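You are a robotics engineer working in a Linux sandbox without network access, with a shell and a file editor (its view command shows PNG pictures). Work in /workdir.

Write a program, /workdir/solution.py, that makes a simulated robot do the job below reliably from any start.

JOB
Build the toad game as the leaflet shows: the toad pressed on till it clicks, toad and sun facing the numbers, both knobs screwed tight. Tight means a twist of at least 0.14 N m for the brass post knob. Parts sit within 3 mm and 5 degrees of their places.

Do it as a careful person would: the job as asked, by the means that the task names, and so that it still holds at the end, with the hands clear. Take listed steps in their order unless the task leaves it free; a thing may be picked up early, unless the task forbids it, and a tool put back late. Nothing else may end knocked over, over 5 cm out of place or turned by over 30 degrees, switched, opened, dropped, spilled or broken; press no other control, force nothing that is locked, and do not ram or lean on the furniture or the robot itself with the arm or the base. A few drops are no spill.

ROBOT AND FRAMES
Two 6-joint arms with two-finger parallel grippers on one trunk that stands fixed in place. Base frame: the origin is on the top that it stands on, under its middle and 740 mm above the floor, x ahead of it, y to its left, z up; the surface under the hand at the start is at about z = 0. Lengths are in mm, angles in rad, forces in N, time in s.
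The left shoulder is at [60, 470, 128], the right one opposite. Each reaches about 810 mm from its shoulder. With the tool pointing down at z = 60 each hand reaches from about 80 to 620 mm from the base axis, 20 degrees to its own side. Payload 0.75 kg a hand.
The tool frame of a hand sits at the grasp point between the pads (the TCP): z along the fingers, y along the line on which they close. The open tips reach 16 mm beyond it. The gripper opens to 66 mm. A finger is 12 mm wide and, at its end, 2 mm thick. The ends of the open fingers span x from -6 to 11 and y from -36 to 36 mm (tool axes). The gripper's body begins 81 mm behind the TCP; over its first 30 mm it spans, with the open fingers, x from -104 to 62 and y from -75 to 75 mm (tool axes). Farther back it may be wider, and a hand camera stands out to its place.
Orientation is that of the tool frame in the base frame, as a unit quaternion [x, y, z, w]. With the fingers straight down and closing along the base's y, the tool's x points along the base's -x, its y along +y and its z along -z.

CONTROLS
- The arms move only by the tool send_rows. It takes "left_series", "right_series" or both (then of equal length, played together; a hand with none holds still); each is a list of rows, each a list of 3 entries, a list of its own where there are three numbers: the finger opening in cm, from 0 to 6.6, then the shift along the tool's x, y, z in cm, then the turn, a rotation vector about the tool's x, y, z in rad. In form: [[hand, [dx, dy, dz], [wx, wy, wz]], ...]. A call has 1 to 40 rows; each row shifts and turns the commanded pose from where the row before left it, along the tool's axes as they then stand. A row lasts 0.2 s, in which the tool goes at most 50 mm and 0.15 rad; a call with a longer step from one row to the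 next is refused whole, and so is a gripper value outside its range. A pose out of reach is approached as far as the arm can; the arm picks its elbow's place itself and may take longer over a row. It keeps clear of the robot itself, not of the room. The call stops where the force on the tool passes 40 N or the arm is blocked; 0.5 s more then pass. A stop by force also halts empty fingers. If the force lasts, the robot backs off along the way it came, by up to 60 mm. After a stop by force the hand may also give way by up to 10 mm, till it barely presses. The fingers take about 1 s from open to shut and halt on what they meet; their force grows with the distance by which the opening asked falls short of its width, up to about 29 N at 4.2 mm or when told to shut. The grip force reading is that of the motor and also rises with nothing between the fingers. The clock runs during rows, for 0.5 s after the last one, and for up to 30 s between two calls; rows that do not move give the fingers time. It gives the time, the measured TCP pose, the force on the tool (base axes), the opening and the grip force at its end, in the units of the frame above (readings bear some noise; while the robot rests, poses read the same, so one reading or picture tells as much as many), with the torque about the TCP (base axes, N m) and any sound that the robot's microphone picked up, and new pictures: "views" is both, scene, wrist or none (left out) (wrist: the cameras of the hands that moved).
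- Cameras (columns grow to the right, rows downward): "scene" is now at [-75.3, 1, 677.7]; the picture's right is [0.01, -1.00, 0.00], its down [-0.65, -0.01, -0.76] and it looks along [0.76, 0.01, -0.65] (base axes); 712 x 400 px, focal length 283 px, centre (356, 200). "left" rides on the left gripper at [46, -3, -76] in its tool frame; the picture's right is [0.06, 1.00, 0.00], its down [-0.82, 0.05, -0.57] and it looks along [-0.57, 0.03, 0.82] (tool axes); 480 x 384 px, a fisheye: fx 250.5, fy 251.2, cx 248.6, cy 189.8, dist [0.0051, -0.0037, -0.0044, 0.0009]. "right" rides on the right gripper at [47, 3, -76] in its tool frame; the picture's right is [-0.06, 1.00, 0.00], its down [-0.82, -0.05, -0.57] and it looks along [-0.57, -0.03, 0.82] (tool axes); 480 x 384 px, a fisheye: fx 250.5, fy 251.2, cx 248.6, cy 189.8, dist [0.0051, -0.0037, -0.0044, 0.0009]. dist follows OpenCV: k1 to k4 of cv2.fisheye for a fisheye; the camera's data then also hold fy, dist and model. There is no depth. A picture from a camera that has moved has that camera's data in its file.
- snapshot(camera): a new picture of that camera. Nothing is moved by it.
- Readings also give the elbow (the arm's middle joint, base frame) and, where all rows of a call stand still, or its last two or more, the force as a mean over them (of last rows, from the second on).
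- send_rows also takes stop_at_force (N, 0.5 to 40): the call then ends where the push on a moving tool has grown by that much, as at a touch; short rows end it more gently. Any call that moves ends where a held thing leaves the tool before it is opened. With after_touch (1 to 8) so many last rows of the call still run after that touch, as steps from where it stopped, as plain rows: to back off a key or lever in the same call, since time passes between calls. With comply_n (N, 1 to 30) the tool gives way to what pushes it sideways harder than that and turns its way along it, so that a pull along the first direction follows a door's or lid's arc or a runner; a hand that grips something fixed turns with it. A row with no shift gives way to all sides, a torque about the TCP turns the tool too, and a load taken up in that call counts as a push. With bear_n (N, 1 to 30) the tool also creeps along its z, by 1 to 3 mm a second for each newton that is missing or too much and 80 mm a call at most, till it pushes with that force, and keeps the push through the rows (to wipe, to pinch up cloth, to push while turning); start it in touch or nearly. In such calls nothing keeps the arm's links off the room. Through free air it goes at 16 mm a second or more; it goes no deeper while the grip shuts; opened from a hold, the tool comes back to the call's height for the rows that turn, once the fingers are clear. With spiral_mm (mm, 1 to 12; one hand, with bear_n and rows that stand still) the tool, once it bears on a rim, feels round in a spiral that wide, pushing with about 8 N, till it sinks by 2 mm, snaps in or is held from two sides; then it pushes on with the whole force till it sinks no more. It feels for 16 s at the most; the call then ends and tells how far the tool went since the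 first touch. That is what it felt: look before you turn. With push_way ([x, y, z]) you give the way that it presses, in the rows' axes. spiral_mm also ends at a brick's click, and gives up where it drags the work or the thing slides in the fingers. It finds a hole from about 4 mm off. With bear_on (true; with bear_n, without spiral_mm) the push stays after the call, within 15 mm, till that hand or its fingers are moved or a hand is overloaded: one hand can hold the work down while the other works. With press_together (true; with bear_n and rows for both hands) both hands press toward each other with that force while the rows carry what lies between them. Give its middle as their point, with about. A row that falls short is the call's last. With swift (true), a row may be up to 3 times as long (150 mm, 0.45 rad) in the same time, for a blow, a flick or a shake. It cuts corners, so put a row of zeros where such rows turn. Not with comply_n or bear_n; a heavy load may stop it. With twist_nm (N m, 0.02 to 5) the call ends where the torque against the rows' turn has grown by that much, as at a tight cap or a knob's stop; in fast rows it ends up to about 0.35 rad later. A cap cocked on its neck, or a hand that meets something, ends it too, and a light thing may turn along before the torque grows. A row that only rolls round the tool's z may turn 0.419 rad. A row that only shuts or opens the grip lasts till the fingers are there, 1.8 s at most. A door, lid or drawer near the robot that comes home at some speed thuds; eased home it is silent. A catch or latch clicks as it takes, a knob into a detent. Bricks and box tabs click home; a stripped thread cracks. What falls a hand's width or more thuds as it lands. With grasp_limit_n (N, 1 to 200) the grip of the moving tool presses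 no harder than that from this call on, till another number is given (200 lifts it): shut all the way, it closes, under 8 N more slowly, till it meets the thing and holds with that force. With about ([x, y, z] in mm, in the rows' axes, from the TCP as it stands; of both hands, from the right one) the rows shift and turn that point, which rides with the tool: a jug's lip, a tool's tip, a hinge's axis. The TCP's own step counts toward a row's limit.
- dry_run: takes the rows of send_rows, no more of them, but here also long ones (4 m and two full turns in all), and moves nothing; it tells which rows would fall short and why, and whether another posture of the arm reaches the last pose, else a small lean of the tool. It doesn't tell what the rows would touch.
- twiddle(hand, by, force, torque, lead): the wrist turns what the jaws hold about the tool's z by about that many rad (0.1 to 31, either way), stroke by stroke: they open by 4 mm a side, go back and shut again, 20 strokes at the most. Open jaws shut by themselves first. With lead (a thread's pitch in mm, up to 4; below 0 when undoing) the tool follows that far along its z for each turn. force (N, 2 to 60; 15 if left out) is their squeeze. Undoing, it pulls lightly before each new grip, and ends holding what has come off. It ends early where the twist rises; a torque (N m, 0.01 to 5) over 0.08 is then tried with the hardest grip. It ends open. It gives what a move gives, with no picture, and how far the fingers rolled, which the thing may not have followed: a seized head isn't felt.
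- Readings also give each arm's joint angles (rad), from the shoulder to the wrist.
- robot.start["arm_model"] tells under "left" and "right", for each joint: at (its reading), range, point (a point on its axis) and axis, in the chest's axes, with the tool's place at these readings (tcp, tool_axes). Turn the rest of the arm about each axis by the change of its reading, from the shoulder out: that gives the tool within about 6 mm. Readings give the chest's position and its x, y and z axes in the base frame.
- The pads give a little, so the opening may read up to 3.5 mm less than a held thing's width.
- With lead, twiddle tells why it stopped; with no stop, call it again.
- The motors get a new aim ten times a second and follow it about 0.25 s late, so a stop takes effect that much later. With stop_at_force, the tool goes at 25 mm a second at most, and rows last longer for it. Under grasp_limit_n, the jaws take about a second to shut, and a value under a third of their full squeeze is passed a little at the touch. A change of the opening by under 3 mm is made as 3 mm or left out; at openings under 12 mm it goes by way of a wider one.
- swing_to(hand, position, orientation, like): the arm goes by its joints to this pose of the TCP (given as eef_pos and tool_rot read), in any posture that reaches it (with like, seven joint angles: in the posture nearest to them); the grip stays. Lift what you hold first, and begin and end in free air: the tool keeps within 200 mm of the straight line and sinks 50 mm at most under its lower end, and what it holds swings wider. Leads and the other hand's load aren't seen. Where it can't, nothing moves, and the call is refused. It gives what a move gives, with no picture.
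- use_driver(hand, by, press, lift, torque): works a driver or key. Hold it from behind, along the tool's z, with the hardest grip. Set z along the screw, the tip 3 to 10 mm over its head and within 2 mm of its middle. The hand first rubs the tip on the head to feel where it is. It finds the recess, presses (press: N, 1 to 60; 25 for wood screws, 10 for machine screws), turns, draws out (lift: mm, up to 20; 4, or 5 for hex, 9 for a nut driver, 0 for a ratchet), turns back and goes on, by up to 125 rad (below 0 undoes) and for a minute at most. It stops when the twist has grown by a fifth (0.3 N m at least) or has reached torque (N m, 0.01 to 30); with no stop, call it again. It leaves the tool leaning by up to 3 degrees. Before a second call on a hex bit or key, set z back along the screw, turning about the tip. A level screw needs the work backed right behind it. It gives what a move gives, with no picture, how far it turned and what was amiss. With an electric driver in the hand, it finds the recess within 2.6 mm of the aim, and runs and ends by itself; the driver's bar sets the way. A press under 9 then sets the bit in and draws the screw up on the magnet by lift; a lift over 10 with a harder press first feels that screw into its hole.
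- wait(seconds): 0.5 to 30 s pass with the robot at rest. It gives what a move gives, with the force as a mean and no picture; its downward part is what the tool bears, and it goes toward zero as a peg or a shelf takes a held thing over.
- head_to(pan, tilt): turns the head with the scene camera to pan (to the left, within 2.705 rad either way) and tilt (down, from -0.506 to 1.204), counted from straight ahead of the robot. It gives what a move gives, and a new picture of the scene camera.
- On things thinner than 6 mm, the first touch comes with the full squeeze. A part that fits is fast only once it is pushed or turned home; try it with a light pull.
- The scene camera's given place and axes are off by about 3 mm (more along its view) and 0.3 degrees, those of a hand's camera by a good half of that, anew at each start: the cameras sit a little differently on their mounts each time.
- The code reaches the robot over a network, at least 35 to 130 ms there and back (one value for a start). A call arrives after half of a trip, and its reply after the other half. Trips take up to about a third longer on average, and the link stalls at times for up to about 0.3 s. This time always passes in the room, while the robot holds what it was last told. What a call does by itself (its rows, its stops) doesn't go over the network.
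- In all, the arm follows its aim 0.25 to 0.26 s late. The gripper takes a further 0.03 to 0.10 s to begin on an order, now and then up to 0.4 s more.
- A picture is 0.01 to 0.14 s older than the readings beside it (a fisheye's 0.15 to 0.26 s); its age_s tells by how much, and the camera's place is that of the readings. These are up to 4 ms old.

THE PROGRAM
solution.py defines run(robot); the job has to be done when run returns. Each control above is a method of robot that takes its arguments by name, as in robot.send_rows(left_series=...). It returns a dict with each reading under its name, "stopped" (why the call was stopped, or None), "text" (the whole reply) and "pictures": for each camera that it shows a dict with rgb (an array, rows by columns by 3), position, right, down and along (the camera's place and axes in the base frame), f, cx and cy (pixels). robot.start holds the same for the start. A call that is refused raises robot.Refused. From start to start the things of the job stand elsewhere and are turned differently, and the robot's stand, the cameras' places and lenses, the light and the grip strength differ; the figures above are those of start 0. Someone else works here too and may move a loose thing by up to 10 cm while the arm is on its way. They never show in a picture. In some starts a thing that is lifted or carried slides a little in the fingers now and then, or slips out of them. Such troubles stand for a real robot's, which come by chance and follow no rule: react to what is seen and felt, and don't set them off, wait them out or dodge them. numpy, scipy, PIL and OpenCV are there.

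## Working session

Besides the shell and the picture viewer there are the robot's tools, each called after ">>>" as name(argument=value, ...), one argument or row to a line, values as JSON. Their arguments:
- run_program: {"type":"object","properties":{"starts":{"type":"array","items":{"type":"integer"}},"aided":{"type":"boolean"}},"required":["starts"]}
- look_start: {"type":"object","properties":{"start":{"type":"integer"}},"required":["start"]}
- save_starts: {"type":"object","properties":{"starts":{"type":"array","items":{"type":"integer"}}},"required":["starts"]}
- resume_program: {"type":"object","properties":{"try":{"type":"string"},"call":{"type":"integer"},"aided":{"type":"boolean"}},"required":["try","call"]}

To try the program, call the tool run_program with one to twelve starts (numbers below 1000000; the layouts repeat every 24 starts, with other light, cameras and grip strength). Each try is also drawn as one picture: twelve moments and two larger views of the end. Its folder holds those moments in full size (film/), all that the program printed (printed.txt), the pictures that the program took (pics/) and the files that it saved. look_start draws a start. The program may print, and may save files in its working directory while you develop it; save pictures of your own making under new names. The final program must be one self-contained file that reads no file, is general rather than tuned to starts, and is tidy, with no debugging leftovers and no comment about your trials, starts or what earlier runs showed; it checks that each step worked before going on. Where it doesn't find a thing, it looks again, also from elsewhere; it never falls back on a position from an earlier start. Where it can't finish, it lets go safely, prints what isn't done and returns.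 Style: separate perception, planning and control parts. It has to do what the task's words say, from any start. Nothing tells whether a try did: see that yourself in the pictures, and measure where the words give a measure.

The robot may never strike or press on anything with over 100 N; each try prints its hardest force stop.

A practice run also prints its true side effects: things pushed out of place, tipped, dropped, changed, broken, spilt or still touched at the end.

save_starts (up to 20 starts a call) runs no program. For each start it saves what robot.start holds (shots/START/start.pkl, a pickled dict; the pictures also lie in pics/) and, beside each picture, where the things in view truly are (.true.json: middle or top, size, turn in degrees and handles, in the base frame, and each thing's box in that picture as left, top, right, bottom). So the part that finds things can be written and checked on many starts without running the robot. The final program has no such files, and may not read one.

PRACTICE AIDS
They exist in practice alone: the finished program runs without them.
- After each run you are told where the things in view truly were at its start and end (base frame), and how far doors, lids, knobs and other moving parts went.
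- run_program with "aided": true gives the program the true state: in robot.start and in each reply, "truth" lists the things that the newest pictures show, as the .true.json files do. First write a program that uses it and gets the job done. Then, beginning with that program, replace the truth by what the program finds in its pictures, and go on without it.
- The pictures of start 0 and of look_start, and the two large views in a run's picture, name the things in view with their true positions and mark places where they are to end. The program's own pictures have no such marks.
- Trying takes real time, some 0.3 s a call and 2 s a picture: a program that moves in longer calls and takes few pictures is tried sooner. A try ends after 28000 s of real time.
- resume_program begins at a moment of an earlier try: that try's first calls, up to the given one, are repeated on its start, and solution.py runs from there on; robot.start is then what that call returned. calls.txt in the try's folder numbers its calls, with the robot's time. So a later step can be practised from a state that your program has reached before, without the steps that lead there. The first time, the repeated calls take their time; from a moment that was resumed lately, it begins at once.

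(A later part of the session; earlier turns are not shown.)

```bash
cd /workdir && cat src/i_skills.py
```

```text
# =============================================================================
# CONTROL: skills, which join planning, motion and looking
# =============================================================================
class Skills:
    """The moves that all skills build on."""

    def __init__(self, station, planner):
        self.station, self.planner, self.scene, self.arms = station, planner, station.scene, station.arms

    def travel(self, arm, goal, make_room=True):
        """Takes an arm to a posture by a free path; the other arm is parked if it is in the way."""
        if arm.adrift:
            self.station.recentre(arm)
        path = self.planner.path(arm, goal)
        if path is None and make_room:
            self.park(self.planner.other(arm))
            path = self.planner.path(arm, goal)
        if path is None:
            raise Trouble(f"the {arm.side} arm finds no free path")
        if joint_distance(arm.posture, goal) > 150:
            arm.unlearn()
        stopped = self.station.follow({arm: np.vstack([joint_line(a, b) for a, b in zip(path, path[1:])])})
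        if stopped or joint_distance(arm.posture, goal) > 60:
            arm.adrift = True
            raise Trouble(f"the {arm.side} arm was stopped on its way")

    def park(self, arm):
        rest = arm.linkage.joints(shift(300, arm.linkage.shoulder[1], 240) @ turn(EY, math.pi))
        if joint_distance(rest, arm.posture) > 30:
            self.travel(arm, rest, make_room=False)

    def make_room(self, arm, poses, gap):
        """Parks the other arm if it is empty and nearer than a gap to where this one is to go."""
        other = self.planner.other(arm)
        if other.load is None and self.planner.elbow_room(arm, poses) < gap:
            self.park(other)

    def approach(self, arm, T, *later):
        """Takes a hand to a pose from which it will go straight on to later ones."""
        self.make_room(arm, later, 16)
        self.travel(arm, arm.posture_for(T))

    def glide_to(self, arm, T, pace=16.0):
        self.make_room(arm, [T], min(5, self.planner.elbow_room(arm, [arm.T]) - 1))
        if self.station.follow({arm: self.station.line(arm, T)}, pace):
            raise Trouble(f"the {arm.side} hand met something")

    def open_wide(self, arm):
        """Takes the fingers of an empty hand out of its camera's way."""
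        if arm.load is None and arm.asked < OPEN and self.planner.obstacles(arm).clearance(Figure(arm.linkage, OPEN), arm.posture)[0] > 4:
            self.station.set_fingers([arm], OPEN)

    def look_at(self, arm, thing, target, views, count=1, later=()):
        """Adds views of a thing, from new sides of a point, to earlier ones, if the arm gets there."""
        self.open_wide(arm)
        for posture in self.planner.watch_posts(arm, thing, target, views, count, later):
            self.travel(arm, posture, make_room=not thing.held)
            views.append(self.station.look(arm))
            self.scene.refine(views, COARSE_FIT)

    def let_go(self, arm, spot=None):
        """Opens a hand and draws it back; its load stays on a spot, or with the other hand."""
        thing, arm.load = arm.load, None
        if spot is not None:
            thing.pass_to(spot.base, LEANING)
        self.station.relax(arm)
        self.station.set_fingers([arm], min(max(arm.asked, arm.opening + 14 * (arm.asked == 0)), OPEN))
        self.glide_to(arm, arm.T @ shift(z=-BACK_OFF))

    def withdraw(self, arm):
        """Takes a hand out from among the things, after something has gone wrong."""
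        if arm.load is not None:
            self.station.relax(arm)
            if self.planner.obstacles().clearance(arm.figure(), arm.posture)[0] < 8:
                self.glide_to(arm, moved(arm.T, self.planner.rise(arm) * EZ), pace=8.0)
        elif arm.asked == 0 or self.planner.obstacles(arm).clearance(arm.figure(), arm.posture)[0] < 12:
            self.let_go(arm)


class Scout(Skills):
    """Finds the things."""
    HEAD_TILT = 0.93

    def survey(self):
        """Finds the large things, learns the robot's own errors from them, and looks for the small ones; returns all parts."""
        views = self.calibrate(self.overview())
        parts = self.scene.all("deck", *RACKS)
        for kinds in (("toad", "wheel", "knob", "knob"), ("bridge", "bridge")):
            area, things = HAUNTS[kinds[0]], [Thing(kind) for kind in kinds]
            near = [view for view in views if view.shows_well(self.scene.spots(*area, 20)).mean() > 0.2]
            for thing in self.seek(things, area, near):
                thing.put(shift(*np.mean(area, axis=1)))
            parts += things
        return parts

    def overview(self):
        """Finds the large things in a view of the scene camera; if that fails, with the arms aside and the head turned otherwise."""
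        for pan, tilt in ((0.0, 0.0), (0.0, -0.08), (0.12, 0.05), (-0.12, 0.05)):
            self.station.order("head_to", pan=pan, tilt=self.HEAD_TILT + tilt)
            view = self.station.look()
            try:
                self.scene.find_large_things(view)
                return view
            except Trouble as trouble:
                print(f"Trouble: {trouble}.")
            for arm in self.arms:
                self.travel(arm, arm.linkage.joints(shift(250, arm.linkage.shoulder[1], 340) @ turn(EY, math.pi)))
        raise Trouble("the large things were not found")

    def calibrate(self, overview):
        """Finds the errors of the joint readings and of the cameras' places from views of the large things."""
        views, cabinet = [overview], self.scene.one("cabinet")
        loose = {thing.link: FLAT for thing in self.scene.all(*FURNITURE)}
        loose[overview.chain[1]] = (4.0, 0.4)
        for arm, tray in zip(self.arms, self.scene.all("board tray") + self.scene.all("deck")):
            loose.update({link: (1e-3, 3 * axis + 1e-4) for link, axis in zip(arm.errors, JOINT_AXES)})
            loose[arm.mount] = (0.45, 0.2)
            visited = []
            for landmark in (cabinet, cabinet, cabinet, tray, tray):
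                visited.append(self.planner.viewpoint(arm, landmark, visited))
                self.travel(arm, visited[-1])
                view = self.station.look(arm)
                view.free = {arm.drift: (arm.DRIFT_MM, arm.DRIFT_DEG)}
                arm.drift.set(np.eye(4))
                if self.scene.orient(view, landmark, arm.drift, 9 if len(visited) < 4 else 5) > 0.6:
                    views.append(view)
                    if landmark is cabinet:
                        self.scene.locate(cabinet, views[1:], combos(cabinet.T, turns(EZ, 180)), SETTLED, keep=2)
                    self.scene.refine(views, COARSE_FIT[2:], loose)
            if sum(arm.mount in view.chain for view in views) < 3:
                raise Trouble(f"the {arm.side} hand's camera does not show the things as expected")
        self.station.head.set(overview.chain[1].T)
        return views

    def seek(self, things, area, views=(), fallen=False, looks=4):
        """Looks over an area, from more and more places, till some things are found; returns those that are not."""
        views, missing, unseen = list(views), list(things), self.scene.spots(*area, 20)
        for _ in range(looks):
            for view in views:
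                unseen = unseen[~view.shows_well(unseen)]
            unseen = unseen if len(unseen) > 5 else self.scene.spots(*area, 20)
            arm = self.arms[int(unseen[:, 1].mean() < 0)]
            posture = self.planner.outlook(arm, unseen)
            if posture is None or not missing:
                break
            self.open_wide(arm)
            self.travel(arm, posture)
            views.append(self.station.look(arm))
            self.scene.refine(views[-1:], COARSE_FIT)
            missing = [thing for thing in missing if not self.discover(thing, area, views, fallen)]
        return missing

    def discover(self, thing, area, views, fallen):
        """Searches views for a thing; one that may lie anyhow has to show in a close view too."""
        found = self.scene.search(thing, views, self.scene.spots(*area, 5), fallen)
        if found and fallen:
            try:
                self.look_at(self.arms[int(thing.middle[1] < 0)], thing, thing.middle, views)
            finally:
                self.scene.forget(thing)
            found = self.scene.search(thing, views, self.scene.spots(*area, 5), fallen)
        return found

    def find_again(self, thing):
        """Looks for a lost thing round the place where it was last, and then all over the table."""
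        near = np.clip(thing.middle[:2, None] + (-130, 130), TABLE[:, :1], TABLE[:, 1:])
        tiles = itertools.product(*(zip(cuts, cuts[1:]) for cuts in (np.linspace(*TABLE[0], 3), np.linspace(*TABLE[1], 5))))
        areas = [near, *sorted(tiles, key=lambda tile: norm(np.mean(tile, axis=1) - thing.middle[:2]))]
        for k, area in enumerate(areas):
            if not self.seek([thing], area, [] if thing.kind in SMALL else [self.station.look()], True, 2 if k else 4):
                return
        raise Trouble(f"the {thing.kind} was not found")

    def check_table(self):
        """Makes sure that the large things stand where they are thought to, and finds those again that do not."""
        def doubtful(view):
            self.scene.refine([view], COARSE_FIT)
            return [thing for thing in self.scene.all(*FURNITURE, "leaflet")
                    if self.scene.evidence([view], thing)[0] < (0.75 if thing.kind == "cabinet" else 0.5)]

        if doubtful(self.station.look()):
            for arm in self.arms:
                self.park(arm)
            view = self.station.look()
            for thing in doubtful(view):
                if not self.scene.find_near(thing, view) and thing.kind == "cabinet":
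                    raise Trouble("the cabinet was lost from sight")


class Hauler(Skills):
    """Slides the cabinet over the table."""
    MOST_LEAD, MOST_CREEP = np.array([25, 25, 0, 0, 0, 14 * DEG]), 10.0

    def haul(self, track):
        """Moves the hands, which hold the cabinet, along a track, led by as much as it trails, till a post has crept in the fingers."""
        station, cabinet = self.station, self.scene.one("cabinet")
        planned = [inv(track[0]) @ arm.linkage.tool(arm.posture) for arm in self.arms]
        holds = first = np.array([inv(cabinet.T) @ arm.T for arm in self.arms])
        course, lead = track[:1], np.zeros(6)
        for stretch in np.array_split(track[1:], math.ceil((len(track) - 1) / 4)):
            course = np.vstack([course[-1:], stretch @ step_pose(lead)])
            stopped = station.follow({arm: arm.linkage.joints(course @ hold, limited=False) for arm, hold in zip(self.arms, planned)}, 16, free=False)
            middle = blend(*[arm.T for arm in self.arms] @ inv(holds), 0.5)
            cabinet.put(flat(*middle[:2, 3], yaw_of(middle)))
            self.scene.refine([station.look(arm) for arm in self.arms], COARSE_FIT, {cabinet.link: FLAT})
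            holds = np.array([inv(cabinet.T) @ arm.T for arm in self.arms])
            lead = np.clip(lead + 0.8 * step_between(cabinet.T, stretch[-1]), -self.MOST_LEAD, self.MOST_LEAD)
            if stopped or np.abs(holds - first)[:, :2, 3].max() > self.MOST_CREEP:
                break
        for arm in self.arms:
            station.recentre(arm)

    def drag(self, track, grips):
        """Slides the cabinet along a track by two of its posts."""
        station, cabinet = self.station, self.scene.one("cabinet")
        hands = list(zip(self.arms, grips))
        station.set_fingers(self.arms, POST_OPENING)
        for arm, grip in hands:
            self.travel(arm, arm.posture_for(moved(cabinet.T @ grip, POST_RISE * EZ)))
        views = [station.look(arm) for arm in self.arms]
        self.scene.refine(views, COARSE_FIT)
        if self.scene.evidence(views, cabinet)[0] < 0.55:
            return
        for rise in (POST_RISE - 5, POST_RISE - 15, 0):
            goals = {arm: arm.posture_for(moved(cabinet.T @ grip, rise * EZ)) for arm, grip in hands}
            stopped = station.follow({arm: np.linspace(arm.posture, goal, 8) for arm, goal in goals.items()}, 12)
            if stopped or rise == 0 and any(gap_between(arm.linkage.tool(goal), arm.linkage.tool(arm.posture))[0] > 8 for arm, goal in goals.items()):
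                raise Trouble("a hand met the cabinet")
        station.set_fingers(self.arms, 0)
        if all(17 < arm.opening < 30 for arm in self.arms):
            self.haul(track)
        station.set_fingers(self.arms, POST_OPENING)
        station.follow({arm: np.linspace(arm.posture, arm.posture_for(moved(arm.T, POST_RISE * EZ)), 8) for arm in self.arms}, 16)

    def place_cabinet(self, goal):
        """Slides the cabinet to a pose, in as many pulls as that takes."""
        cabinet = self.scene.one("cabinet")
        for _ in range(10):
            distance, angle = gap_between(cabinet.T, goal)
            if distance < 9 and angle < 4 * DEG:
                return
            self.drag(*self.planner.next_pull(goal))
            view = self.station.look()
            if not self.scene.find_near(cabinet, view):
                raise Trouble("the cabinet was lost from sight")
            self.scene.refine([view], COARSE_FIT, {thing.link: FLAT for thing in self.scene.all(*FURNITURE)})
        raise Trouble("the cabinet did not come to its place")


class Fitter(Skills):
    """Takes the parts and builds them in."""
    ASIDES = np.array([(0, 0, 0)] * 2 + [(side * x, side * y, 0) for x, y in ((0, 0.9), (0.9, 0.4), (0, 1.8), (1.8, -0.4)) for side in SIGNS])
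    SURE_EDGES = {"toad": 0.6, "wheel": 0.72, "bridge": 0.72, "knob": 0.72}

    def check_sight(self, thing, views):
        """Fits a thing, and what is round it, to new views; it must show about where it is thought to be."""
        self.scene.refine(views, COARSE_FIT)
        edges = self.scene.evidence(views, thing)[0]
        if edges < (0.75 if thing.held else self.SURE_EDGES.get(thing.kind, 0)):
            (self.scene.find_in_hand if thing.held else self.scene.find_close_by)(thing, views)
            self.scene.refine(views, FINE_FIT if thing.held else COARSE_FIT[1:])
        edges, colours = self.scene.evidence(views, thing)
        return edges > 0.5 and edges + 0.5 * colours > 0.72

    def miss(self, thing, what):
        """The trouble with a thing that was not there to be taken; one that lies about counts as lost."""
        if not thing.held:
            self.scene.forget(thing)
        return Trouble(f"the {thing.kind} {what}")

    def take(self, thing, hold):
        """Closes a hand on a thing, looking at it twice on the way in."""
        arm, grasp, station, views = hold.arm, hold.grasp, self.station, []
        planned = thing.T @ grasp.pose
        station.set_fingers([arm], grasp.gape)
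        self.approach(arm, planned @ shift(z=-BACK_OFF), planned)
        for back in (22, 0):
< truncated lines 278-280 >
...not where it was")
            distance, angle = gap_between(planned, thing.T @ grasp.pose)
            if angle > 16 * DEG or distance > 12 and thing.kind in SMALL and not thing.held:
                raise Trouble(f"the {thing.kind} lies otherwise than planned")
            miss = station.settle(arm, thing.T @ grasp.pose @ shift(z=-back), tolerance=1.5 if back else 0.8, tries=1 if back else 4)
        if miss > station.BLOCKED_MM:
            thing.failed_grasps.append(grasp.pose)
            raise Trouble(f"the hand did not get round the {thing.kind}")
        station.set_fingers([arm], 0)
        if not 0.7 * grasp.width - 1.2 < arm.opening < grasp.width + 7:
            thing.failed_grasps.append(grasp.pose)
            station.set_fingers([arm], max(grasp.gape, min(arm.opening + 8, OPEN)))
            self.let_go(arm)
            raise self.miss(thing, "was not gripped")
        aside = (arm.T @ shift(y=apply(inv(arm.T) @ thing.T @ grasp.pose, PAD)[1]))[:3, 3] - arm.T[:3, 3]
        thing.put(moved(thing.T, -aside))
        thing.pass_to(Grip(arm), FAST)
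        thing.carrier.square_up(thing)
        arm.load = thing

    def lift(self, arm):
        """Raises a hand straight up, till what it holds is clear of everything."""
        self.glide_to(arm, moved(arm.T, self.planner.rise(arm) * EZ))
        self.check_sight(arm.load, [self.station.look(arm)])

    def lower(self, thing, T, pace=4.0):
        """Lets a held thing down slowly, to where it may touch."""
        arm = thing.carrier.arm
        thing.carrier.renew()
        if self.station.follow({arm: self.station.line(arm, T)}, pace, free=False, exact=True):
            raise Trouble(f"the {thing.kind} was stopped on its way down")

    def check_room(self, thing, spot):
        """Makes sure that the hand can still bring a thing, as it now sits in the fingers, down on a spot."""
        arm, T = thing.carrier.arm, spot.tool(thing, 0)
        if not self.planner.has_room(arm, T) or self.planner.elbow_room(arm, [T]) < 0:
            raise Trouble(f"the {thing.kind} sits askew in the hand")

    def rest(self, thing, ground):
        """Sets a held thing down."""
        arm = thing.carrier.arm
        self.approach(arm, ground.tool(thing, LIFT), ground.tool(thing, 0))
        self.observe(thing, ground, LIFT, count=1)
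        self.check_room(thing, ground)
        self.station.settle(arm, ground.tool(thing, 8), tolerance=1.5, tries=2)
        self.lower(thing, ground.tool(thing, -2.5))
        self.let_go(arm, ground)
        thing.put(moved(ground.T, (thing.middle - apply(ground.T, thing.shape.centre)) * (1, 1, 0)))
        self.scene.set_down(thing)

    def put_away(self, arm):
        """Lets a load down on the bare table, as far as the hand gets, and lets go; how it then lies is not known."""
        thing, spot = arm.load, self.planner.free_spot(arm)
        height = next((height for height in span(0, 60, 3) if self.planner.has_room(arm, spot.tool(thing, height - 6))), 60)
        self.approach(arm, spot.tool(thing, height + LIFT), spot.tool(thing, height))
        self.glide_to(arm, spot.tool(thing, height), pace=6.0)
        self.scene.forget(thing)
        self.let_go(arm)

    def recover(self, arm):
        """Takes a hand clear after a trouble; a small thing that gives trouble again and again is set down, to be taken anew."""
        self.withdraw(arm)
        if arm.load is not None and arm.load.kind in SMALL:
            arm.load.carrier.troubles += 1
            if arm.load.carrier.troubles >= 3:
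                self.put_away(arm)

    def hand_over(self, thing, T, taker):
        giver = thing.carrier.arm
        self.travel(giver, giver.posture_for(T @ inv(thing.in_hand)))
        self.take(thing, taker)
        self.let_go(giver)

    def observe(self, thing, spot, height, count=2):
        """Views of a held thing over its place: through its own hand's camera, and through the other's from so many sides."""
        arm = thing.carrier.arm
        views = [self.station.look(arm)]
        self.check_sight(thing, views)
        later = [arm.posture_for(spot.tool(thing, 0) @ shift(z=-back)) for back in (0, BACK_OFF)]
        self.look_at(self.planner.other(arm), thing, apply(spot.T, height * EZ), views, count, later)
        if not self.check_sight(thing, views):
            raise Trouble(f"the {thing.kind} has shifted in the hand")
        if spot.base is not None and self.scene.evidence(views, spot.base)[0] < 0.45:
            raise Trouble(f"the {spot.base.kind} is not where it was")
        return views

    def watch(self, thing, earlier=()):
        """Looks through both hands' cameras, and fits what shows to these and to earlier views; returns the views that hold."""
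        views = [self.station.look(arm) for arm in self.arms]
        self.scene.refine([*earlier, *views], COARSE_FIT[1:])
        if not thing.held or self.scene.evidence(views, thing)[0] > 0.48:
            return [*earlier, *views]
        if not self.check_sight(thing, views):
            raise Trouble(f"the {thing.kind} has shifted in the hand")
        return views

    def aim(self, thing, spot, height, views, aside):
        """Brings a held thing to a height over its place, as the cameras see it; returns the views so far."""
        for _ in range(4):
            self.check_room(thing, spot)
            self.station.settle(thing.carrier.arm, spot.tool(thing, height, aside), tolerance=0.55, tries=6)
            views = self.watch(thing, views)
            if np.abs(spot.misses(thing)[:, :2] - aside[:2]).max() < 0.9:
                break
        return views

    def pass_lip(self, thing, spot, lip, views):
        """Lowers a held thing past a height at which it may catch; where it does, it is raised and aimed anew."""
        arm = thing.carrier.arm
        for attempt, aside in enumerate(self.ASIDES):
            views = self.aim(thing, spot, lip + 3, views, aside)
            self.lower(thing, spot.tool(thing, lip - 7, aside))
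            views = self.watch(thing)
            if spot.misses(thing)[:, 2].max() < lip - 3.5:
                return views
            self.glide_to(arm, moved(arm.T, (lip + 6 - spot.misses(thing)[:, 2].min()) * EZ), pace=8.0)
            if attempt % 2:
                views = self.observe(thing, spot, lip + 5)
        raise Trouble(f"the {thing.kind} does not go in")

    def insert(self, thing, spot, lips):
        """Brings a held thing into its place, past the heights at which it may catch."""
        arm = thing.carrier.arm
        self.approach(arm, spot.tool(thing, lips[0] + 15), spot.tool(thing, 0))
        self.station.settle(arm, spot.tool(thing, lips[0] + 15), tolerance=1.5, tries=3)
        views = self.observe(thing, spot, lips[0] + 5)
        for lip in lips:
            views = self.pass_lip(thing, spot, lip, views)
        home = spot.tool(thing, 3.0 if thing.kind == "knob" else -2.5)
        if thing.kind == "wheel":  # Its play in the forks makes up for that of the deck in the cabinet.
            home = moved(home, 0.7 * (self.scene.one("cabinet").T - spot.base.T)[:3, 3] * (1, 1, 0))
        self.lower(thing, home, pace=6.0)
        if spot.misses(thing)[:, 2].max() > 11:
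            raise Trouble(f"the {thing.kind} stuck on its way in")

    def check_seat(self, thing, spot):
        """Looks whether a part that was let go sits in its place; it is then taken as built in."""
        views = self.watch(thing)
        self.scene.locate(thing, views, np.array([thing.T, spot.T]), LEANING, keep=2)
        if not self.check_sight(thing, views):
            raise self.miss(thing, "is not where it was let go")
        if not spot.seats(thing):
            raise Trouble(f"the {thing.kind} does not sit in its place")
        thing.pin(Spot(spot.base, thing.T) if thing.kind == "wheel" else spot)

    def fetch(self, thing, step, place, bearer=None):
        """Gets a part, by whatever legs that takes, into a hand that can put it into a place, or into a bearer's; returns the spot."""
        base, last_way = self.scene.one(step.base), None
        for _ in range(12):
            route = Router(self.planner, thing).route(base.T @ place, step.lips[0], last_way)
            if not thing.held:
                hold = route.hold if route.cost < math.inf else Router(self.planner, thing, tight_grasps(thing, self.planner.random)).any_hold()
                if hold is None:
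                    raise self.miss(thing, "lies where no hand gets at it")
                self.take(thing, hold)
                self.lift(hold.arm)
                continue
            if route.cost == math.inf:
                self.put_away(thing.carrier.arm)
                raise Trouble(f"there is no way to bring the {thing.kind} to its place")
            if route.way == "fit" or route.way == "rest" and route.hold.arm is bearer:
                return Spot(base, thing.stand_for(route.target))
            if route.way == "rest":
                T = thing.stand_for(route.target)
                self.rest(thing, Spot(self.scene.ground(T[None, :3, 3])[1][0], T))
            else:
                self.hand_over(thing, route.target, route.taker)
            last_way = route.way
        raise Trouble(f"the {thing.kind} did not get into a hand that can fit it")


class Fastener(Skills):
    """Presses the toad on and screws the knobs down."""
    KNOB_GAPE, KNOB_GRIP_Z, THREAD_Z, FLAT_TO_FLAT = 38.0, 20.5, 6.0, 45 * DEG
    TIGHT_NM, HELD_DOWN_N = 0.21, 9.0

    def __init__(self, station, planner):
        super().__init__(station, planner)
        self.vain_presses = 0

    def clicked(self):
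        return any(word in self.station.sounds for word in ("snap", "click"))

    def press_toad(self, toad):
        """Presses on the toad's back with the fingertips till it clicks; harder, once that has failed twice."""
        station = self.station
        arm, tool = self.planner.press_post(toad)
        station.set_fingers([arm], 24)
        self.approach(arm, toad.T @ shift(z=30) @ tool, toad.T @ tool)
        self.scene.refine([station.look(arm)], COARSE_FIT)
        station.settle(arm, toad.T @ tool, tolerance=1.0, tries=4)
        station.bear(arm, 30)
        for depth in (26, 34, 42) if self.vain_presses >= 2 else ():
            if not self.clicked():
                station.relax(arm)
                station.follow({arm: station.line(arm, moved(arm.T, -depth * EZ))}, 3.0, free=False)
        station.relax(arm)
        station.set_fingers([arm], 40)
        self.glide_to(arm, moved(arm.T, 35 * EZ))
        if not self.clicked():
            self.vain_presses += 1
            raise Trouble("the toad did not click")
        print("The toad has clicked.")

    @staticmethod
    def thread(knob, spot, height):
        """Takes a knob as standing on its stud, at a height."""
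        knob.pass_to(spot.base, THREADED)
        knob.put(spot.T @ shift(z=height))

    def start_knob(self, knob, spot):
        """Presses a knob, which is held on its stud, down and turns it; opens the hand once a light pull shows that the thread has taken."""
        arm, station = knob.carrier.arm, self.station
        angles = np.linspace(0, min(self.planner.roll_room(arm, knob, self.KNOB_GAPE)[1], 2.0), 14)
        axis = inv(arm.T) @ spot.T
        station.play({arm: arm.commanded @ axis @ shift(z=-2.5) @ turn(EZ, -angles) @ inv(axis)}, twist_nm=0.15)
        station.relax(arm)
        height = arm.T[2, 3]
        station.follow({arm: station.line(arm, moved(arm.T, 4.5 * EZ))}, 3.0, free=False)
        if arm.T[2, 3] > height + 2.6 and arm.force[2] > -self.HELD_DOWN_N:
            station.roll(arm, -angles[-1] - 0.2, 0.2)
            raise Trouble("the knob's thread did not take")
        station.relax(arm)
        arm.load = None
        self.thread(knob, spot, self.THREAD_Z)
        station.set_fingers([arm], self.KNOB_GAPE)

    def tighten(self, arm, knob):
        """Turns on in small steps, at most from one of the knob's flats to the next; returns whether the twist rose to that of a tight knob."""
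        self.station.relax(arm)
        readings = 0
        for _ in span(0, min(self.planner.roll_room(arm, knob, self.KNOB_GAPE)[1] + 0.1, self.FLAT_TO_FLAT), 0.03):
            self.station.roll(arm, 0.03, 0.03)
            readings = readings + 1 if arm.twist > self.TIGHT_NM else 0
            if readings == 2:
                print(f"The knob stands a twist of {arm.twist:.2f} N m.")
                return True
        return False

    def stroke(self, arm, knob, spot, gently):
        """Turns the open hand back, by only one flat of the knob for a gentle stroke, grips anew and turns on; returns whether it became tight."""
        station = self.station
        station.roll(arm, -min(self.planner.roll_room(arm, knob, self.KNOB_GAPE)[0], self.FLAT_TO_FLAT + 0.1 if gently else math.inf), 0.41)
        views = [station.look(arm)]
        self.scene.refine(views, COARSE_FIT)
        if self.scene.evidence(views, knob)[0] < 0.4:
            self.scene.forget(knob)
            raise Trouble("the knob is not on its stud")
        height, down = spot.misses(knob)[0, 2], turn(EY, math.pi)
        station.settle(arm, knob.T @ flat(0, 0, yaw_of(inv(knob.T) @ arm.T @ down), self.KNOB_GRIP_Z) @ down, tolerance=1.2, tries=2)
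        station.set_fingers([arm], 0)
        if not 20 < arm.opening < 30:
            raise Trouble("the knob was not gripped")
        station.relax(arm)
        if height > self.THREAD_Z - 0.5:
            station.play({arm: [arm.commanded @ shift(z=3)]})
        room = self.planner.roll_room(arm, knob, self.KNOB_GAPE)[1] - 0.3
        stopped = station.roll(arm, *((0.4, 0.04) if gently else (room, 0.3 if height > 3 else 0.15)), twist_nm=0.12)
        tight = bool(stopped) and self.tighten(arm, knob)
        station.relax(arm)
        station.set_fingers([arm], self.KNOB_GAPE)
        return tight and height < 2.8

    def screw(self, knob, spot):
        """Screws a knob that stands on its stud down, till it has proved tight in two grips running."""
        arm = self.arms[int(spot.T[1, 3] < self.scene.one("cabinet").T[1, 3])]
        self.park(self.planner.other(arm))
        if norm(apply(inv(knob.T), arm.T[:3, 3]) - self.KNOB_GRIP_Z * EZ) > 15:
            tools = combos(knob.T, shift(z=self.KNOB_GRIP_Z + BACK_OFF), turns(EZ, 30), turn(EY, math.pi))
            tool = tools[np.nanargmin(np.abs(arm.linkage.joints(tools)[:, 5]))]
            self.station.set_fingers([arm], self.KNOB_GAPE)
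            self.travel(arm, arm.posture_for(tool))
            self.scene.refine([self.station.look(arm)], COARSE_FIT)
            self.glide_to(arm, tool @ shift(z=BACK_OFF - 6))
        tight = False
        for _ in range(14):
            was_tight, tight = tight, self.stroke(arm, knob, spot, gently=tight)
            if was_tight and tight:
                knob.pin(spot)
                return self.let_go(arm)
        raise Trouble("the knob did not become tight")
```

```bash
cd /workdir && cat src/g_routes.py
```

```text
Grasp = collections.namedtuple("Grasp", "pose width gape cost")
Hold = collections.namedtuple("Hold", "arm grasp")
Route = collections.namedtuple("Route", "cost hold way target taker", defaults=[None])


def pinches(places, yaws_deg, tilts_deg):
    """Tool poses that pinch from above at places: the line of closing is y turned by a yaw, and the hand leans about it."""
    return combos(places, turn(EZ, np.multiply(yaws_deg, DEG)), turn(EY, math.pi + np.multiply(tilts_deg, DEG)), shift(*-PAD))


def board_top(shape, x):
    return 200 - shape.hit(np.array([x, 0, 200.0]), -EZ[None])[0]


def board_pinches(shape):
    """Pinches on a board's faces, along its upper and lower edge, and across it for when it lies flat."""
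    yaws = (0, 180)[:3 - len(shape.symmetries)]
    reach = shape.high[0] - 17
    for x in np.linspace(-reach, reach, 9):
        top = board_top(shape, x)
        yield pinches(shift(x, 0, top - 12), yaws, span(-75, 75, 15)), 6.0, 20.0, abs(x) / 80
        yield pinches(shift(x, 0, 12), yaws, span(90, 270, 30)), 6.0, 20.0, abs(x) / 80 + 1
        if top < 56 and abs(x) < 1 or top < 41:
            for face in SIGNS:
                lying = shift(x, 4.5 * face, top / 2) @ turn(EX, -face * math.pi / 2)
                yield pinches(lying, yaws, (0, 20, -20)), top, 16.0, abs(x) / 40 + 2


def part_pinches(kind):
    """Families of pinches on a thing: poses, width, spare opening, cost."""
    if kind == "deck":
        for z, cost in ((17.2, 0), (19, 1.5)):
            yield pinches(shift(0, 30, z), (0, 180), span(-30, 30, 7.5)), 14.0, 18.0, cost
    elif kind == "toad":
        for z, cost in ((11.5, 0), (14, 0.3)):
            for skew in (0, 12, -12, 24, -24):
                yield pinches(shift(z=z), (90 + skew, 270 + skew), span(-40, 40, 10)), 45.2, 20.0, cost + abs(skew) / 8
        for skew in (0, 20, -20, 40, -40, 55, -55):
            yield pinches(shift(z=12.5), (90 + skew, 270 + skew), span(-60, 60, 15)), 45.2, 20.0, 2.5 + abs(skew) / 12
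        for place, width, cost in (((0, 7, 22.5), 45.6, 4), ((0, -15, 47), 31.2, 8)):
            yield pinches(shift(*place), (90, 270), span(-60, 60, 15)), width, 18.0, cost
    elif kind == "wheel":
        for z, roll, cost in ((11, 0, 0), (13, 0, 0.5), (15, 0, 1.5), (14, 12, 2.5), (14, -12, 2.5)):
            yield pinches(shift(z=z) @ turn(EX, roll * DEG), 0, span(-40, 40, 10)), 21.6, 18.0, cost
        yield pinches(shift(z=WHEEL_HUB_Z) @ turn(EX, math.pi / 4) @ shift(z=11), (0, 180), span(-20, 20, 10)), 2.8, 13.0, 2
        yield pinches(combos(shift(28.5, 0, WHEEL_HUB_Z), turns(EX, 15, -45, 30), shift(z=2)), (0, 180), span(-60, 60, 20)), 4.4, 10.0, 5
    elif kind == "knob":
        for z, spare, cost in ((9.5, 16, 0), (11.5, 16, 0.5), (13.5, 9, 3), (15, 9, 6)):
            yield pinches(shift(z=z), 0, span(-50, 50, 10)) @ shift(PAD[0]), 25.4, spare, cost
        yield pinches(shift(z=5), 0, span(60, 300, 30)), 25.4, 16.0, 2
        yield pinches(shift(z=9.3) @ turn(EX, math.pi / 2), (0, 180), (0, 30, -30)), 18.7, 16.0, 3
    elif kind == "bridge":
        yield pinches(shift(z=33), 0, span(-50, 50, 10)), 11.8, 18.0, 0
        for roll in (15, -15, 28, -28, 40, -40):
            yield pinches(shift(z=33) @ turn(EX, roll * DEG), 0, span(-30, 30, 15)), 12.0, 18.0, (roll / 15) ** 2
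        for side, back in itertools.product(SIGNS, (2.5, 5.5)):
            foot = shift(26 * side, 0, 6.4)
            yield combos(foot, turns(EY, 20), pinches(shift(z=back), 0, 0)), 14.7, 16.0, 1.5 + back / 5
            yield combos(foot, turns(EZ, 45, -45, 45), turns(EX, 15, -150, 150), pinches(shift(z=back), 90, 0)), 14.7, 14.0, 1.5 + back / 5
    else:
        yield from board_pinches(SHAPES[kind])


def rare_pinches(kind):
    """Families of pinches that are only of use on a thing that has fallen."""
    shape = SHAPES[kind]
    if kind == "bridge":
        for angle, face in itertools.product(span(30, 150, 12) * DEG, SIGNS):
            band = shift(27.6 * math.cos(angle), 3.2 * face, 12.1 + 22.9 * math.sin(angle)) @ turn(EY, math.pi / 2 - angle)
            yield pinches(band @ turn(EX, -face * math.pi / 2), 0, span(-48, 48, 12)), 3.8, 14.0, 4
    elif kind == "toad":
        yield pinches(shift(z=9), span(0, 345, 15), span(30, 330, 20)), 45.2, 20.0, 4
        for place, width in (((0, 3, 29), 34.8), ((0, -15, 47), 31.2)):
            yield pinches(shift(*place), (90, 270), span(0, 345, 15)), width, 18.0, 8
    elif kind in RACKS:
        for x, face in itertools.product(np.linspace(-1, 1, 11) * (shape.high[0] - 9), SIGNS):
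            top = board_top(shape, x)
            if top < 50:
                lying = shift(x, 4.5 * face, top / 2) @ turn(EX, -face * math.pi / 2)
                yield pinches(lying, (0, 180), span(-45, 45, 15)), top, 16.0, abs(x) / 20 + 3


@functools.cache
def grasps_of(kind, families=part_pinches):
    """The ways to take a thing, but for its symmetries, in which the open hand gets to it untouched."""
    grasps, shape = [], SHAPES[kind]
    for poses, width, spare, cost in families(kind):
        gape = min(width + spare, OPEN)
        balls = np.vstack([BODY_BALLS, finger_balls(width + (8 if kind == "toad" else 3))])
        for T in poses:
            if min(np.min(shape.depth(apply(T @ shift(z=-back), balls[:, :3])) - balls[:, 3]) for back in (0, 10, 20)) > -0.5:
                grasps.append(Grasp(T, width, gape, cost))
    return grasps


def tight_grasps(thing, random):
    """Many grasps from above for a thing in a tight spot: a little off the usual and the rare ones, and with the fingers less open.

    A leaning board may also be taken aslant to its faces, for the fingers set it straight as they shut.
    """
    kind, ups, grasps = thing.kind, (thing.T @ thing.shape.symmetries)[:, 2, :3], []
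    seeds = [grasp for grasp in grasps_of(kind) + grasps_of(kind, rare_pinches) if np.min(ups @ grasp.pose[:3, 2]) < 0]
    for k in random.integers(len(seeds), size=18000 // len(ups)) if seeds else ():
        T, width, gape, cost = seeds[k]
        slant = 0.56 if kind in RACKS and width < 10 else 0.14
        step = random.uniform((-2, 0, -3.5, -slant, -0.26, -0.14), (2, 0, 0, slant, 0.26, 0.14))
        gape = min(width + 10, gape) if abs(step[3]) < 0.15 else gape + 2
        grasps.append(Grasp(T @ shift(*PAD) @ step_pose(step) @ shift(*-PAD), width, gape, cost + 12 * norm(step[[3, 5]])))
    return grasps


def strain(postures):
    """How awkward postures are: near the joints' ends, or stretched out."""
    room = np.minimum(postures - JOINT_LOW, JOINT_HIGH - postures)
    return np.sum(np.exp(-room / 0.12), axis=-1) + 3 * np.exp(-room[..., 2] / 0.25)


def awkwardness(kind, grasp):
    """How ill a grasp suits the fitting of an upright thing."""
    lever, lean = norm(apply(grasp.pose, PAD)[:2]), math.acos(np.clip(-grasp.pose[2, 2], -1, 1))
    if kind == "knob":
        return 0.0 if lean < 7 * DEG and norm(apply(grasp.pose, PAD * EZ)[:2]) < 3 else math.inf
    return lever / 12 * (kind != "deck") + (lean / (25 * DEG)) ** 2


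def hindrance(kind, grasp):
    """How ill a grasp suits a further leg; it is worst if a small thing cannot be set down with it."""
    tips = finger_balls(grasp.gape)
    grounded = np.min(apply(grasp.pose, tips[:, :3])[:, 2] - tips[:, 3]) < 0.6 or grasp.pose[2, 2] > -0.4
    return 4 * (1 + grasp.pose[2, 2]) + 12 * (grounded and kind in SMALL)


class Router:
    """Finds the cheapest way of a thing to its goal: in one hand, by way of a resting place, or from hand to hand."""
    REST_COST, HANDOVER_COST, DETOUR_COST = 7.0, 7.0, 14.0

    def __init__(self, planner, thing, grasps=None, obstacles=None):
        self.planner, self.thing, self.arms = planner, thing, planner.arms
        self.grasps, self.obstacles = list(grasps or grasps_of(thing.kind)), obstacles or planner.obstacles(without=[thing])
        if thing.held:
            width = thing.carrier.width
            self.grasps.append(Grasp(inv(thing.in_hand), width, min(width + 14, OPEN), 0.0))
        self.poses = np.array([grasp.pose for grasp in self.grasps])
        self.symmetries = np.array(thing.shape.symmetries)
        self.takes = np.array([grasp.cost for grasp in self.grasps], float)
        for failed in thing.failed_grasps:
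            unlike = np.linalg.norm((self.symmetries[:, None] @ self.poses - failed) * (20, 20, 20, 1), axis=(2, 3)).min(0)
            self.takes += 5 * np.exp(-(unlike / 8) ** 2)
        self.retakes = np.where(np.arange(len(self.grasps)) < len(self.grasps) - thing.held, self.takes, np.inf)

    def holds(self, T, rise, checked=True):
        """For the thing at a pose, by arm and grasp: what it costs to be there, and which symmetry does best."""
        tools = combos(T, self.symmetries, self.poses)
        gapes = np.tile([grasp.gape for grasp in self.grasps], len(self.symmetries))
        margins = np.tile(np.where(self.retakes < np.inf, 1.0, -GRAZE), len(self.symmetries))
        costs = np.full((2, len(tools)), np.inf)
        down = np.flatnonzero(tools[:, 2, 2] < -0.4)
        stages = np.array([tools[down], tools[down] @ shift(z=-BACK_OFF), moved(tools[down], rise * EZ)])
        for arm, cost in zip(self.arms, costs):
            postures = arm.linkage.joints(stages)
            sound = np.abs(postures - postures[0]).max(axis=(0, 2)) < 0.8
            cost[down[sound]] = strain(postures[:, sound]).max(0) + 2 * (1 + tools[down[sound], 2, 2])
            for gape in set(gapes[down[sound]]) if checked else ():
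                figure, mine = Figure(arm.linkage, gape), sound & (gapes[down] == gape)
                gaps = self.obstacles.gaps(figure.centres(postures[0, mine]), figure.radii)
                tips = figure.radii < 2.6
                gap = np.minimum(gaps[:, tips].min(1) + 0.5, gaps[:, ~tips].min(1))
                free = gap > margins[down[mine]]
                gap[free] = np.minimum(gap[free], self.obstacles.clearance(figure, postures[1, mine][free]) - 2)
                cost[down[mine]] += np.where(gap > margins[down[mine]], 5 * np.exp(-gap.clip(0) / 2.5), np.inf)
        costs = costs.reshape(2, len(self.symmetries), -1)
        return costs.min(1), costs.argmin(1)

    def hold(self, a, g, symmetry):
        grasp = self.grasps[g]
        return Hold(self.arms[a], grasp._replace(pose=self.symmetries[symmetry] @ grasp.pose))

    def rests(self):
        """Upright poses on flat ground with room all round."""
        shape, xs, ys, cell, poses = self.thing.shape, (290, 660), (-400, 400), 2.5, []
        if self.thing.kind not in SMALL:
            return []
        grid = grid_poses(xs, ys, cell)[:, :3, 3]
        grid[:, 2] = self.planner.scene.ground(grid)[0]
        heights = self.obstacles.floor(grid).reshape(len(span(*xs, cell)), -1)
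        level = (ndimage.morphological_gradient(heights, 2) < 1) & (np.abs(heights - grid[:, 2].reshape(heights.shape)) < 1)
        distances = cell * ndimage.distance_transform_edt(np.pad(level, 1))[1:-1, 1:-1]
        for yaw in np.eye(4)[None] if self.thing.kind == "knob" else turns(EZ, 45, 0, 359 / min(len(shape.symmetries), 2)):
            outline = np.unique(np.round(apply(yaw, shape_balls(shape)[:, :3])[:, :2] / cell).astype(int), axis=0)
            room = np.min([np.roll(distances, -offset, (0, 1)) for offset in outline], axis=0).ravel()
            spots = grid[room > 4][np.argsort((np.abs(grid[:, 1]) + grid[:, 0] - 4 * np.minimum(room, 14))[room > 4])]
            while len(spots):
                poses.append(moved(yaw, spots[0]))
                spots = spots[np.linalg.norm(spots - spots[0], axis=1) > 10 + 0.12 * abs(spots[0, 1]) + 24 * (spots[0, 2] < 30)]
        return poses

    def by_rest(self, starts, ends):
        """By arm and grasp: the cost of going on by way of a resting place, and that place."""
        def onward(T, checked):
            costs, symmetries = self.holds(T, LIFT, checked)
            return costs + self.REST_COST + np.min(costs + self.retakes + ends), symmetries

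        best, places = np.full(ends.shape, np.inf), np.zeros((*ends.shape, 4, 4))
        hopes = [(np.min(starts + onward(T, False)[0]), T) for T in self.rests()]
        for hope, T in sorted(hopes, key=lambda pair: pair[0])[:60]:
            if hope >= np.min(starts + best):
                break
            costs, symmetries = onward(T, True)
            better = costs < best
            best[better], places[better] = costs[better], T @ self.symmetries[symmetries[better]]
        return best, places

    def apart(self, giver, taker):
        """Whether two hands can hold the thing together, and each can back off."""
        def balls(grasp):
            hand = np.vstack([BODY_BALLS, finger_balls(grasp.gape), finger_balls(grasp.width)])
            return apply(grasp.pose, hand[:, :3]), hand[:, 3], grasp.pose[:3, 2]

        (a, radii, way_a), (b, _, way_b) = balls(giver), balls(taker)
        needed = (radii + np.minimum(radii, 7))[:, None] + radii + np.minimum(radii, 7)
        return all(np.all(cdist(a - back_a * way_a, b - back_b * way_b) > needed) for back_a, back_b in ((0, 0), (25, 0), (0, 25)))

    def meeting(self, giver, taker):
        """The cost and the pose at which the thing best passes from one hold to the other."""
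        spins = np.array([pose(R) for R in Rotation.random(500, random_state=0).as_matrix()])
        spots = [shift(x, y, z) for x in (390, 470) for y in (-90, 0, 90) for z in (200, 270)]
        poses = combos(spots, np.vstack([turns(EZ, 10), spins]), shift(*-self.thing.shape.centre))
        costs, postures, figures = np.zeros(len(poses)), [], []
        for hold in (giver, taker):
            tools = poses @ hold.grasp.pose
            q = hold.arm.linkage.joints(np.array([tools, tools @ shift(z=-BACK_OFF)]))
            sound = np.abs(q[0] - q[1]).max(1) < 0.6
            costs += np.where(sound, strain(q).max(0) + 1.5 * (1 + tools[:, 2, 2]) + 0.4 * np.abs(q[0, :, 3]), np.inf)
            postures.append(q)
            figures.append(Figure(hold.arm.linkage, hold.grasp.gape, self.thing.shape, inv(hold.grasp.pose)))
        costs += poses[:, 2, 3] / 200
        for k in np.argsort(costs)[:40]:
            if costs[k] < np.inf and all(self.obstacles.clearance(figure, q[:, k]).min() > 25 for figure, q in zip(figures, postures)):
                a, b = (figure.centres(q[0, k])[:len(UPPER_BALLS) + len(FOREARM_BALLS)] for figure, q in zip(figures, postures))
                if cdist(a, b).min() > 110:
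                    return costs[k] / 2, poses[k]
        return np.inf, None

    def by_handover(self, starts, symmetries, ends):
        pairs = [(starts[a, i] + ends[1 - a, j], a, i, j) for a in (0, 1)
                 for i in np.flatnonzero(starts[a] < np.inf) for j in np.flatnonzero(ends[1 - a] < np.inf)]
        best, tried = Route(np.inf, None, None, None), 0
        for cost, a, i, j in sorted(pairs)[:6000]:
            if cost + self.HANDOVER_COST + 2 > best.cost or tried > 30:
                break
            giver = self.hold(a, i, symmetries[a, i])
            for taker in (self.hold(1 - a, j, k) for k in range(0, len(self.symmetries), len(self.symmetries) // 9 + 1)):
                if self.apart(giver.grasp, taker.grasp):
                    tried += 1
                    extra, T = self.meeting(giver, taker)
                    if cost + self.HANDOVER_COST + extra < best.cost:
                        best = Route(cost + self.HANDOVER_COST + extra, giver, "hand over", T, taker)
        return best

    def any_hold(self):
        """The cheapest hold on a thing that lies about, wherever it may lead; None if there is none."""
        costs, symmetries = self.holds(self.thing.T, LIFT)
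        a, g = np.unravel_index(np.argmin(costs + self.takes), costs.shape)
        return self.hold(a, g, symmetries[a, g]) if costs[a, g] < np.inf else None

    def route(self, goal, depth, last_way=None):
        """The hold to begin with and what to do with it next: fit the thing, rest it or hand it over; no way has no finite cost."""
        thing = self.thing
        if thing.held:
            starts, symmetries = np.full((2, len(self.grasps)), np.inf), np.zeros((2, len(self.grasps)), int)
            starts[self.arms.index(thing.carrier.arm), -1] = 0
        else:
            starts, symmetries = self.holds(thing.T, LIFT)
            starts += self.takes
        ends, turned = self.holds(goal, depth + 15)
        ends += [awkwardness(thing.kind, grasp) for grasp in self.grasps]

        def cheapest(way, costs, targets):
            a, g = np.unravel_index(np.argmin(starts + costs), costs.shape)
            return Route(starts[a, g] + costs[a, g], self.hold(a, g, symmetries[a, g]), way, targets[a, g])

        routes = [cheapest("fit", ends, goal @ self.symmetries[turned])]
        if routes[0].cost > starts.min() + ends.min() + self.REST_COST:
            onward = self.DETOUR_COST + np.array([hindrance(thing.kind, grasp) for grasp in self.grasps])
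            detours = np.minimum(ends, onward + np.minimum(ends.min(1, keepdims=True), self.DETOUR_COST))
            routes.append(cheapest("rest", *self.by_rest(starts, detours)))
            again = np.minimum(ends, detours + 2 * self.DETOUR_COST * (last_way == "hand over"))
            routes.append(self.by_handover(starts, symmetries, again + self.retakes))
        return min(routes, key=lambda route: route.cost)


def berth(planner, thing, home):
    """Where the cabinet best stands while a thing is taken: at its home, or slid aside if there it keeps the hands off."""
    cabinet = planner.scene.one("cabinet")

    def usable(grasps, obstacles):
        costs = Router(planner, thing, grasps, obstacles).holds(thing.T, LIFT)[0].min(0) if grasps else ()
        return [grasp for grasp, cost in zip(grasps, costs) if cost < math.inf]

    def around(T):
        return planner.obstacles(without=[thing], slid=T @ inv(cabinet.T))

    if thing.on_cabinet or usable(grasps_of(thing.kind), around(home)):
        return home
    aside = [thing, *(other for other in planner.scene.things if other.on_cabinet)]
    grasps = usable(tight_grasps(thing, planner.random), planner.obstacles(without=aside))
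    least, crowded = math.log(1 + len(usable(grasps, around(home)))) + 1.2, max(planner.crowding(cabinet.T[None])[0], 6)
    goals = [T for T in grid_poses((-45, 90), (-45, 45), 15) @ home if planner.crowding(glide(cabinet.T, T)).max() <= crowded]
    merits = [math.log(1 + len(usable(grasps, around(T)))) - gap_between(home, T)[0] / 120 for T in goals]
    better = (goals[k] for k in np.argsort(merits)[::-1][:6] if merits[k] > least)
    return next((T for T in better if planner.pulls_along(glide(cabinet.T, T))), home)
```

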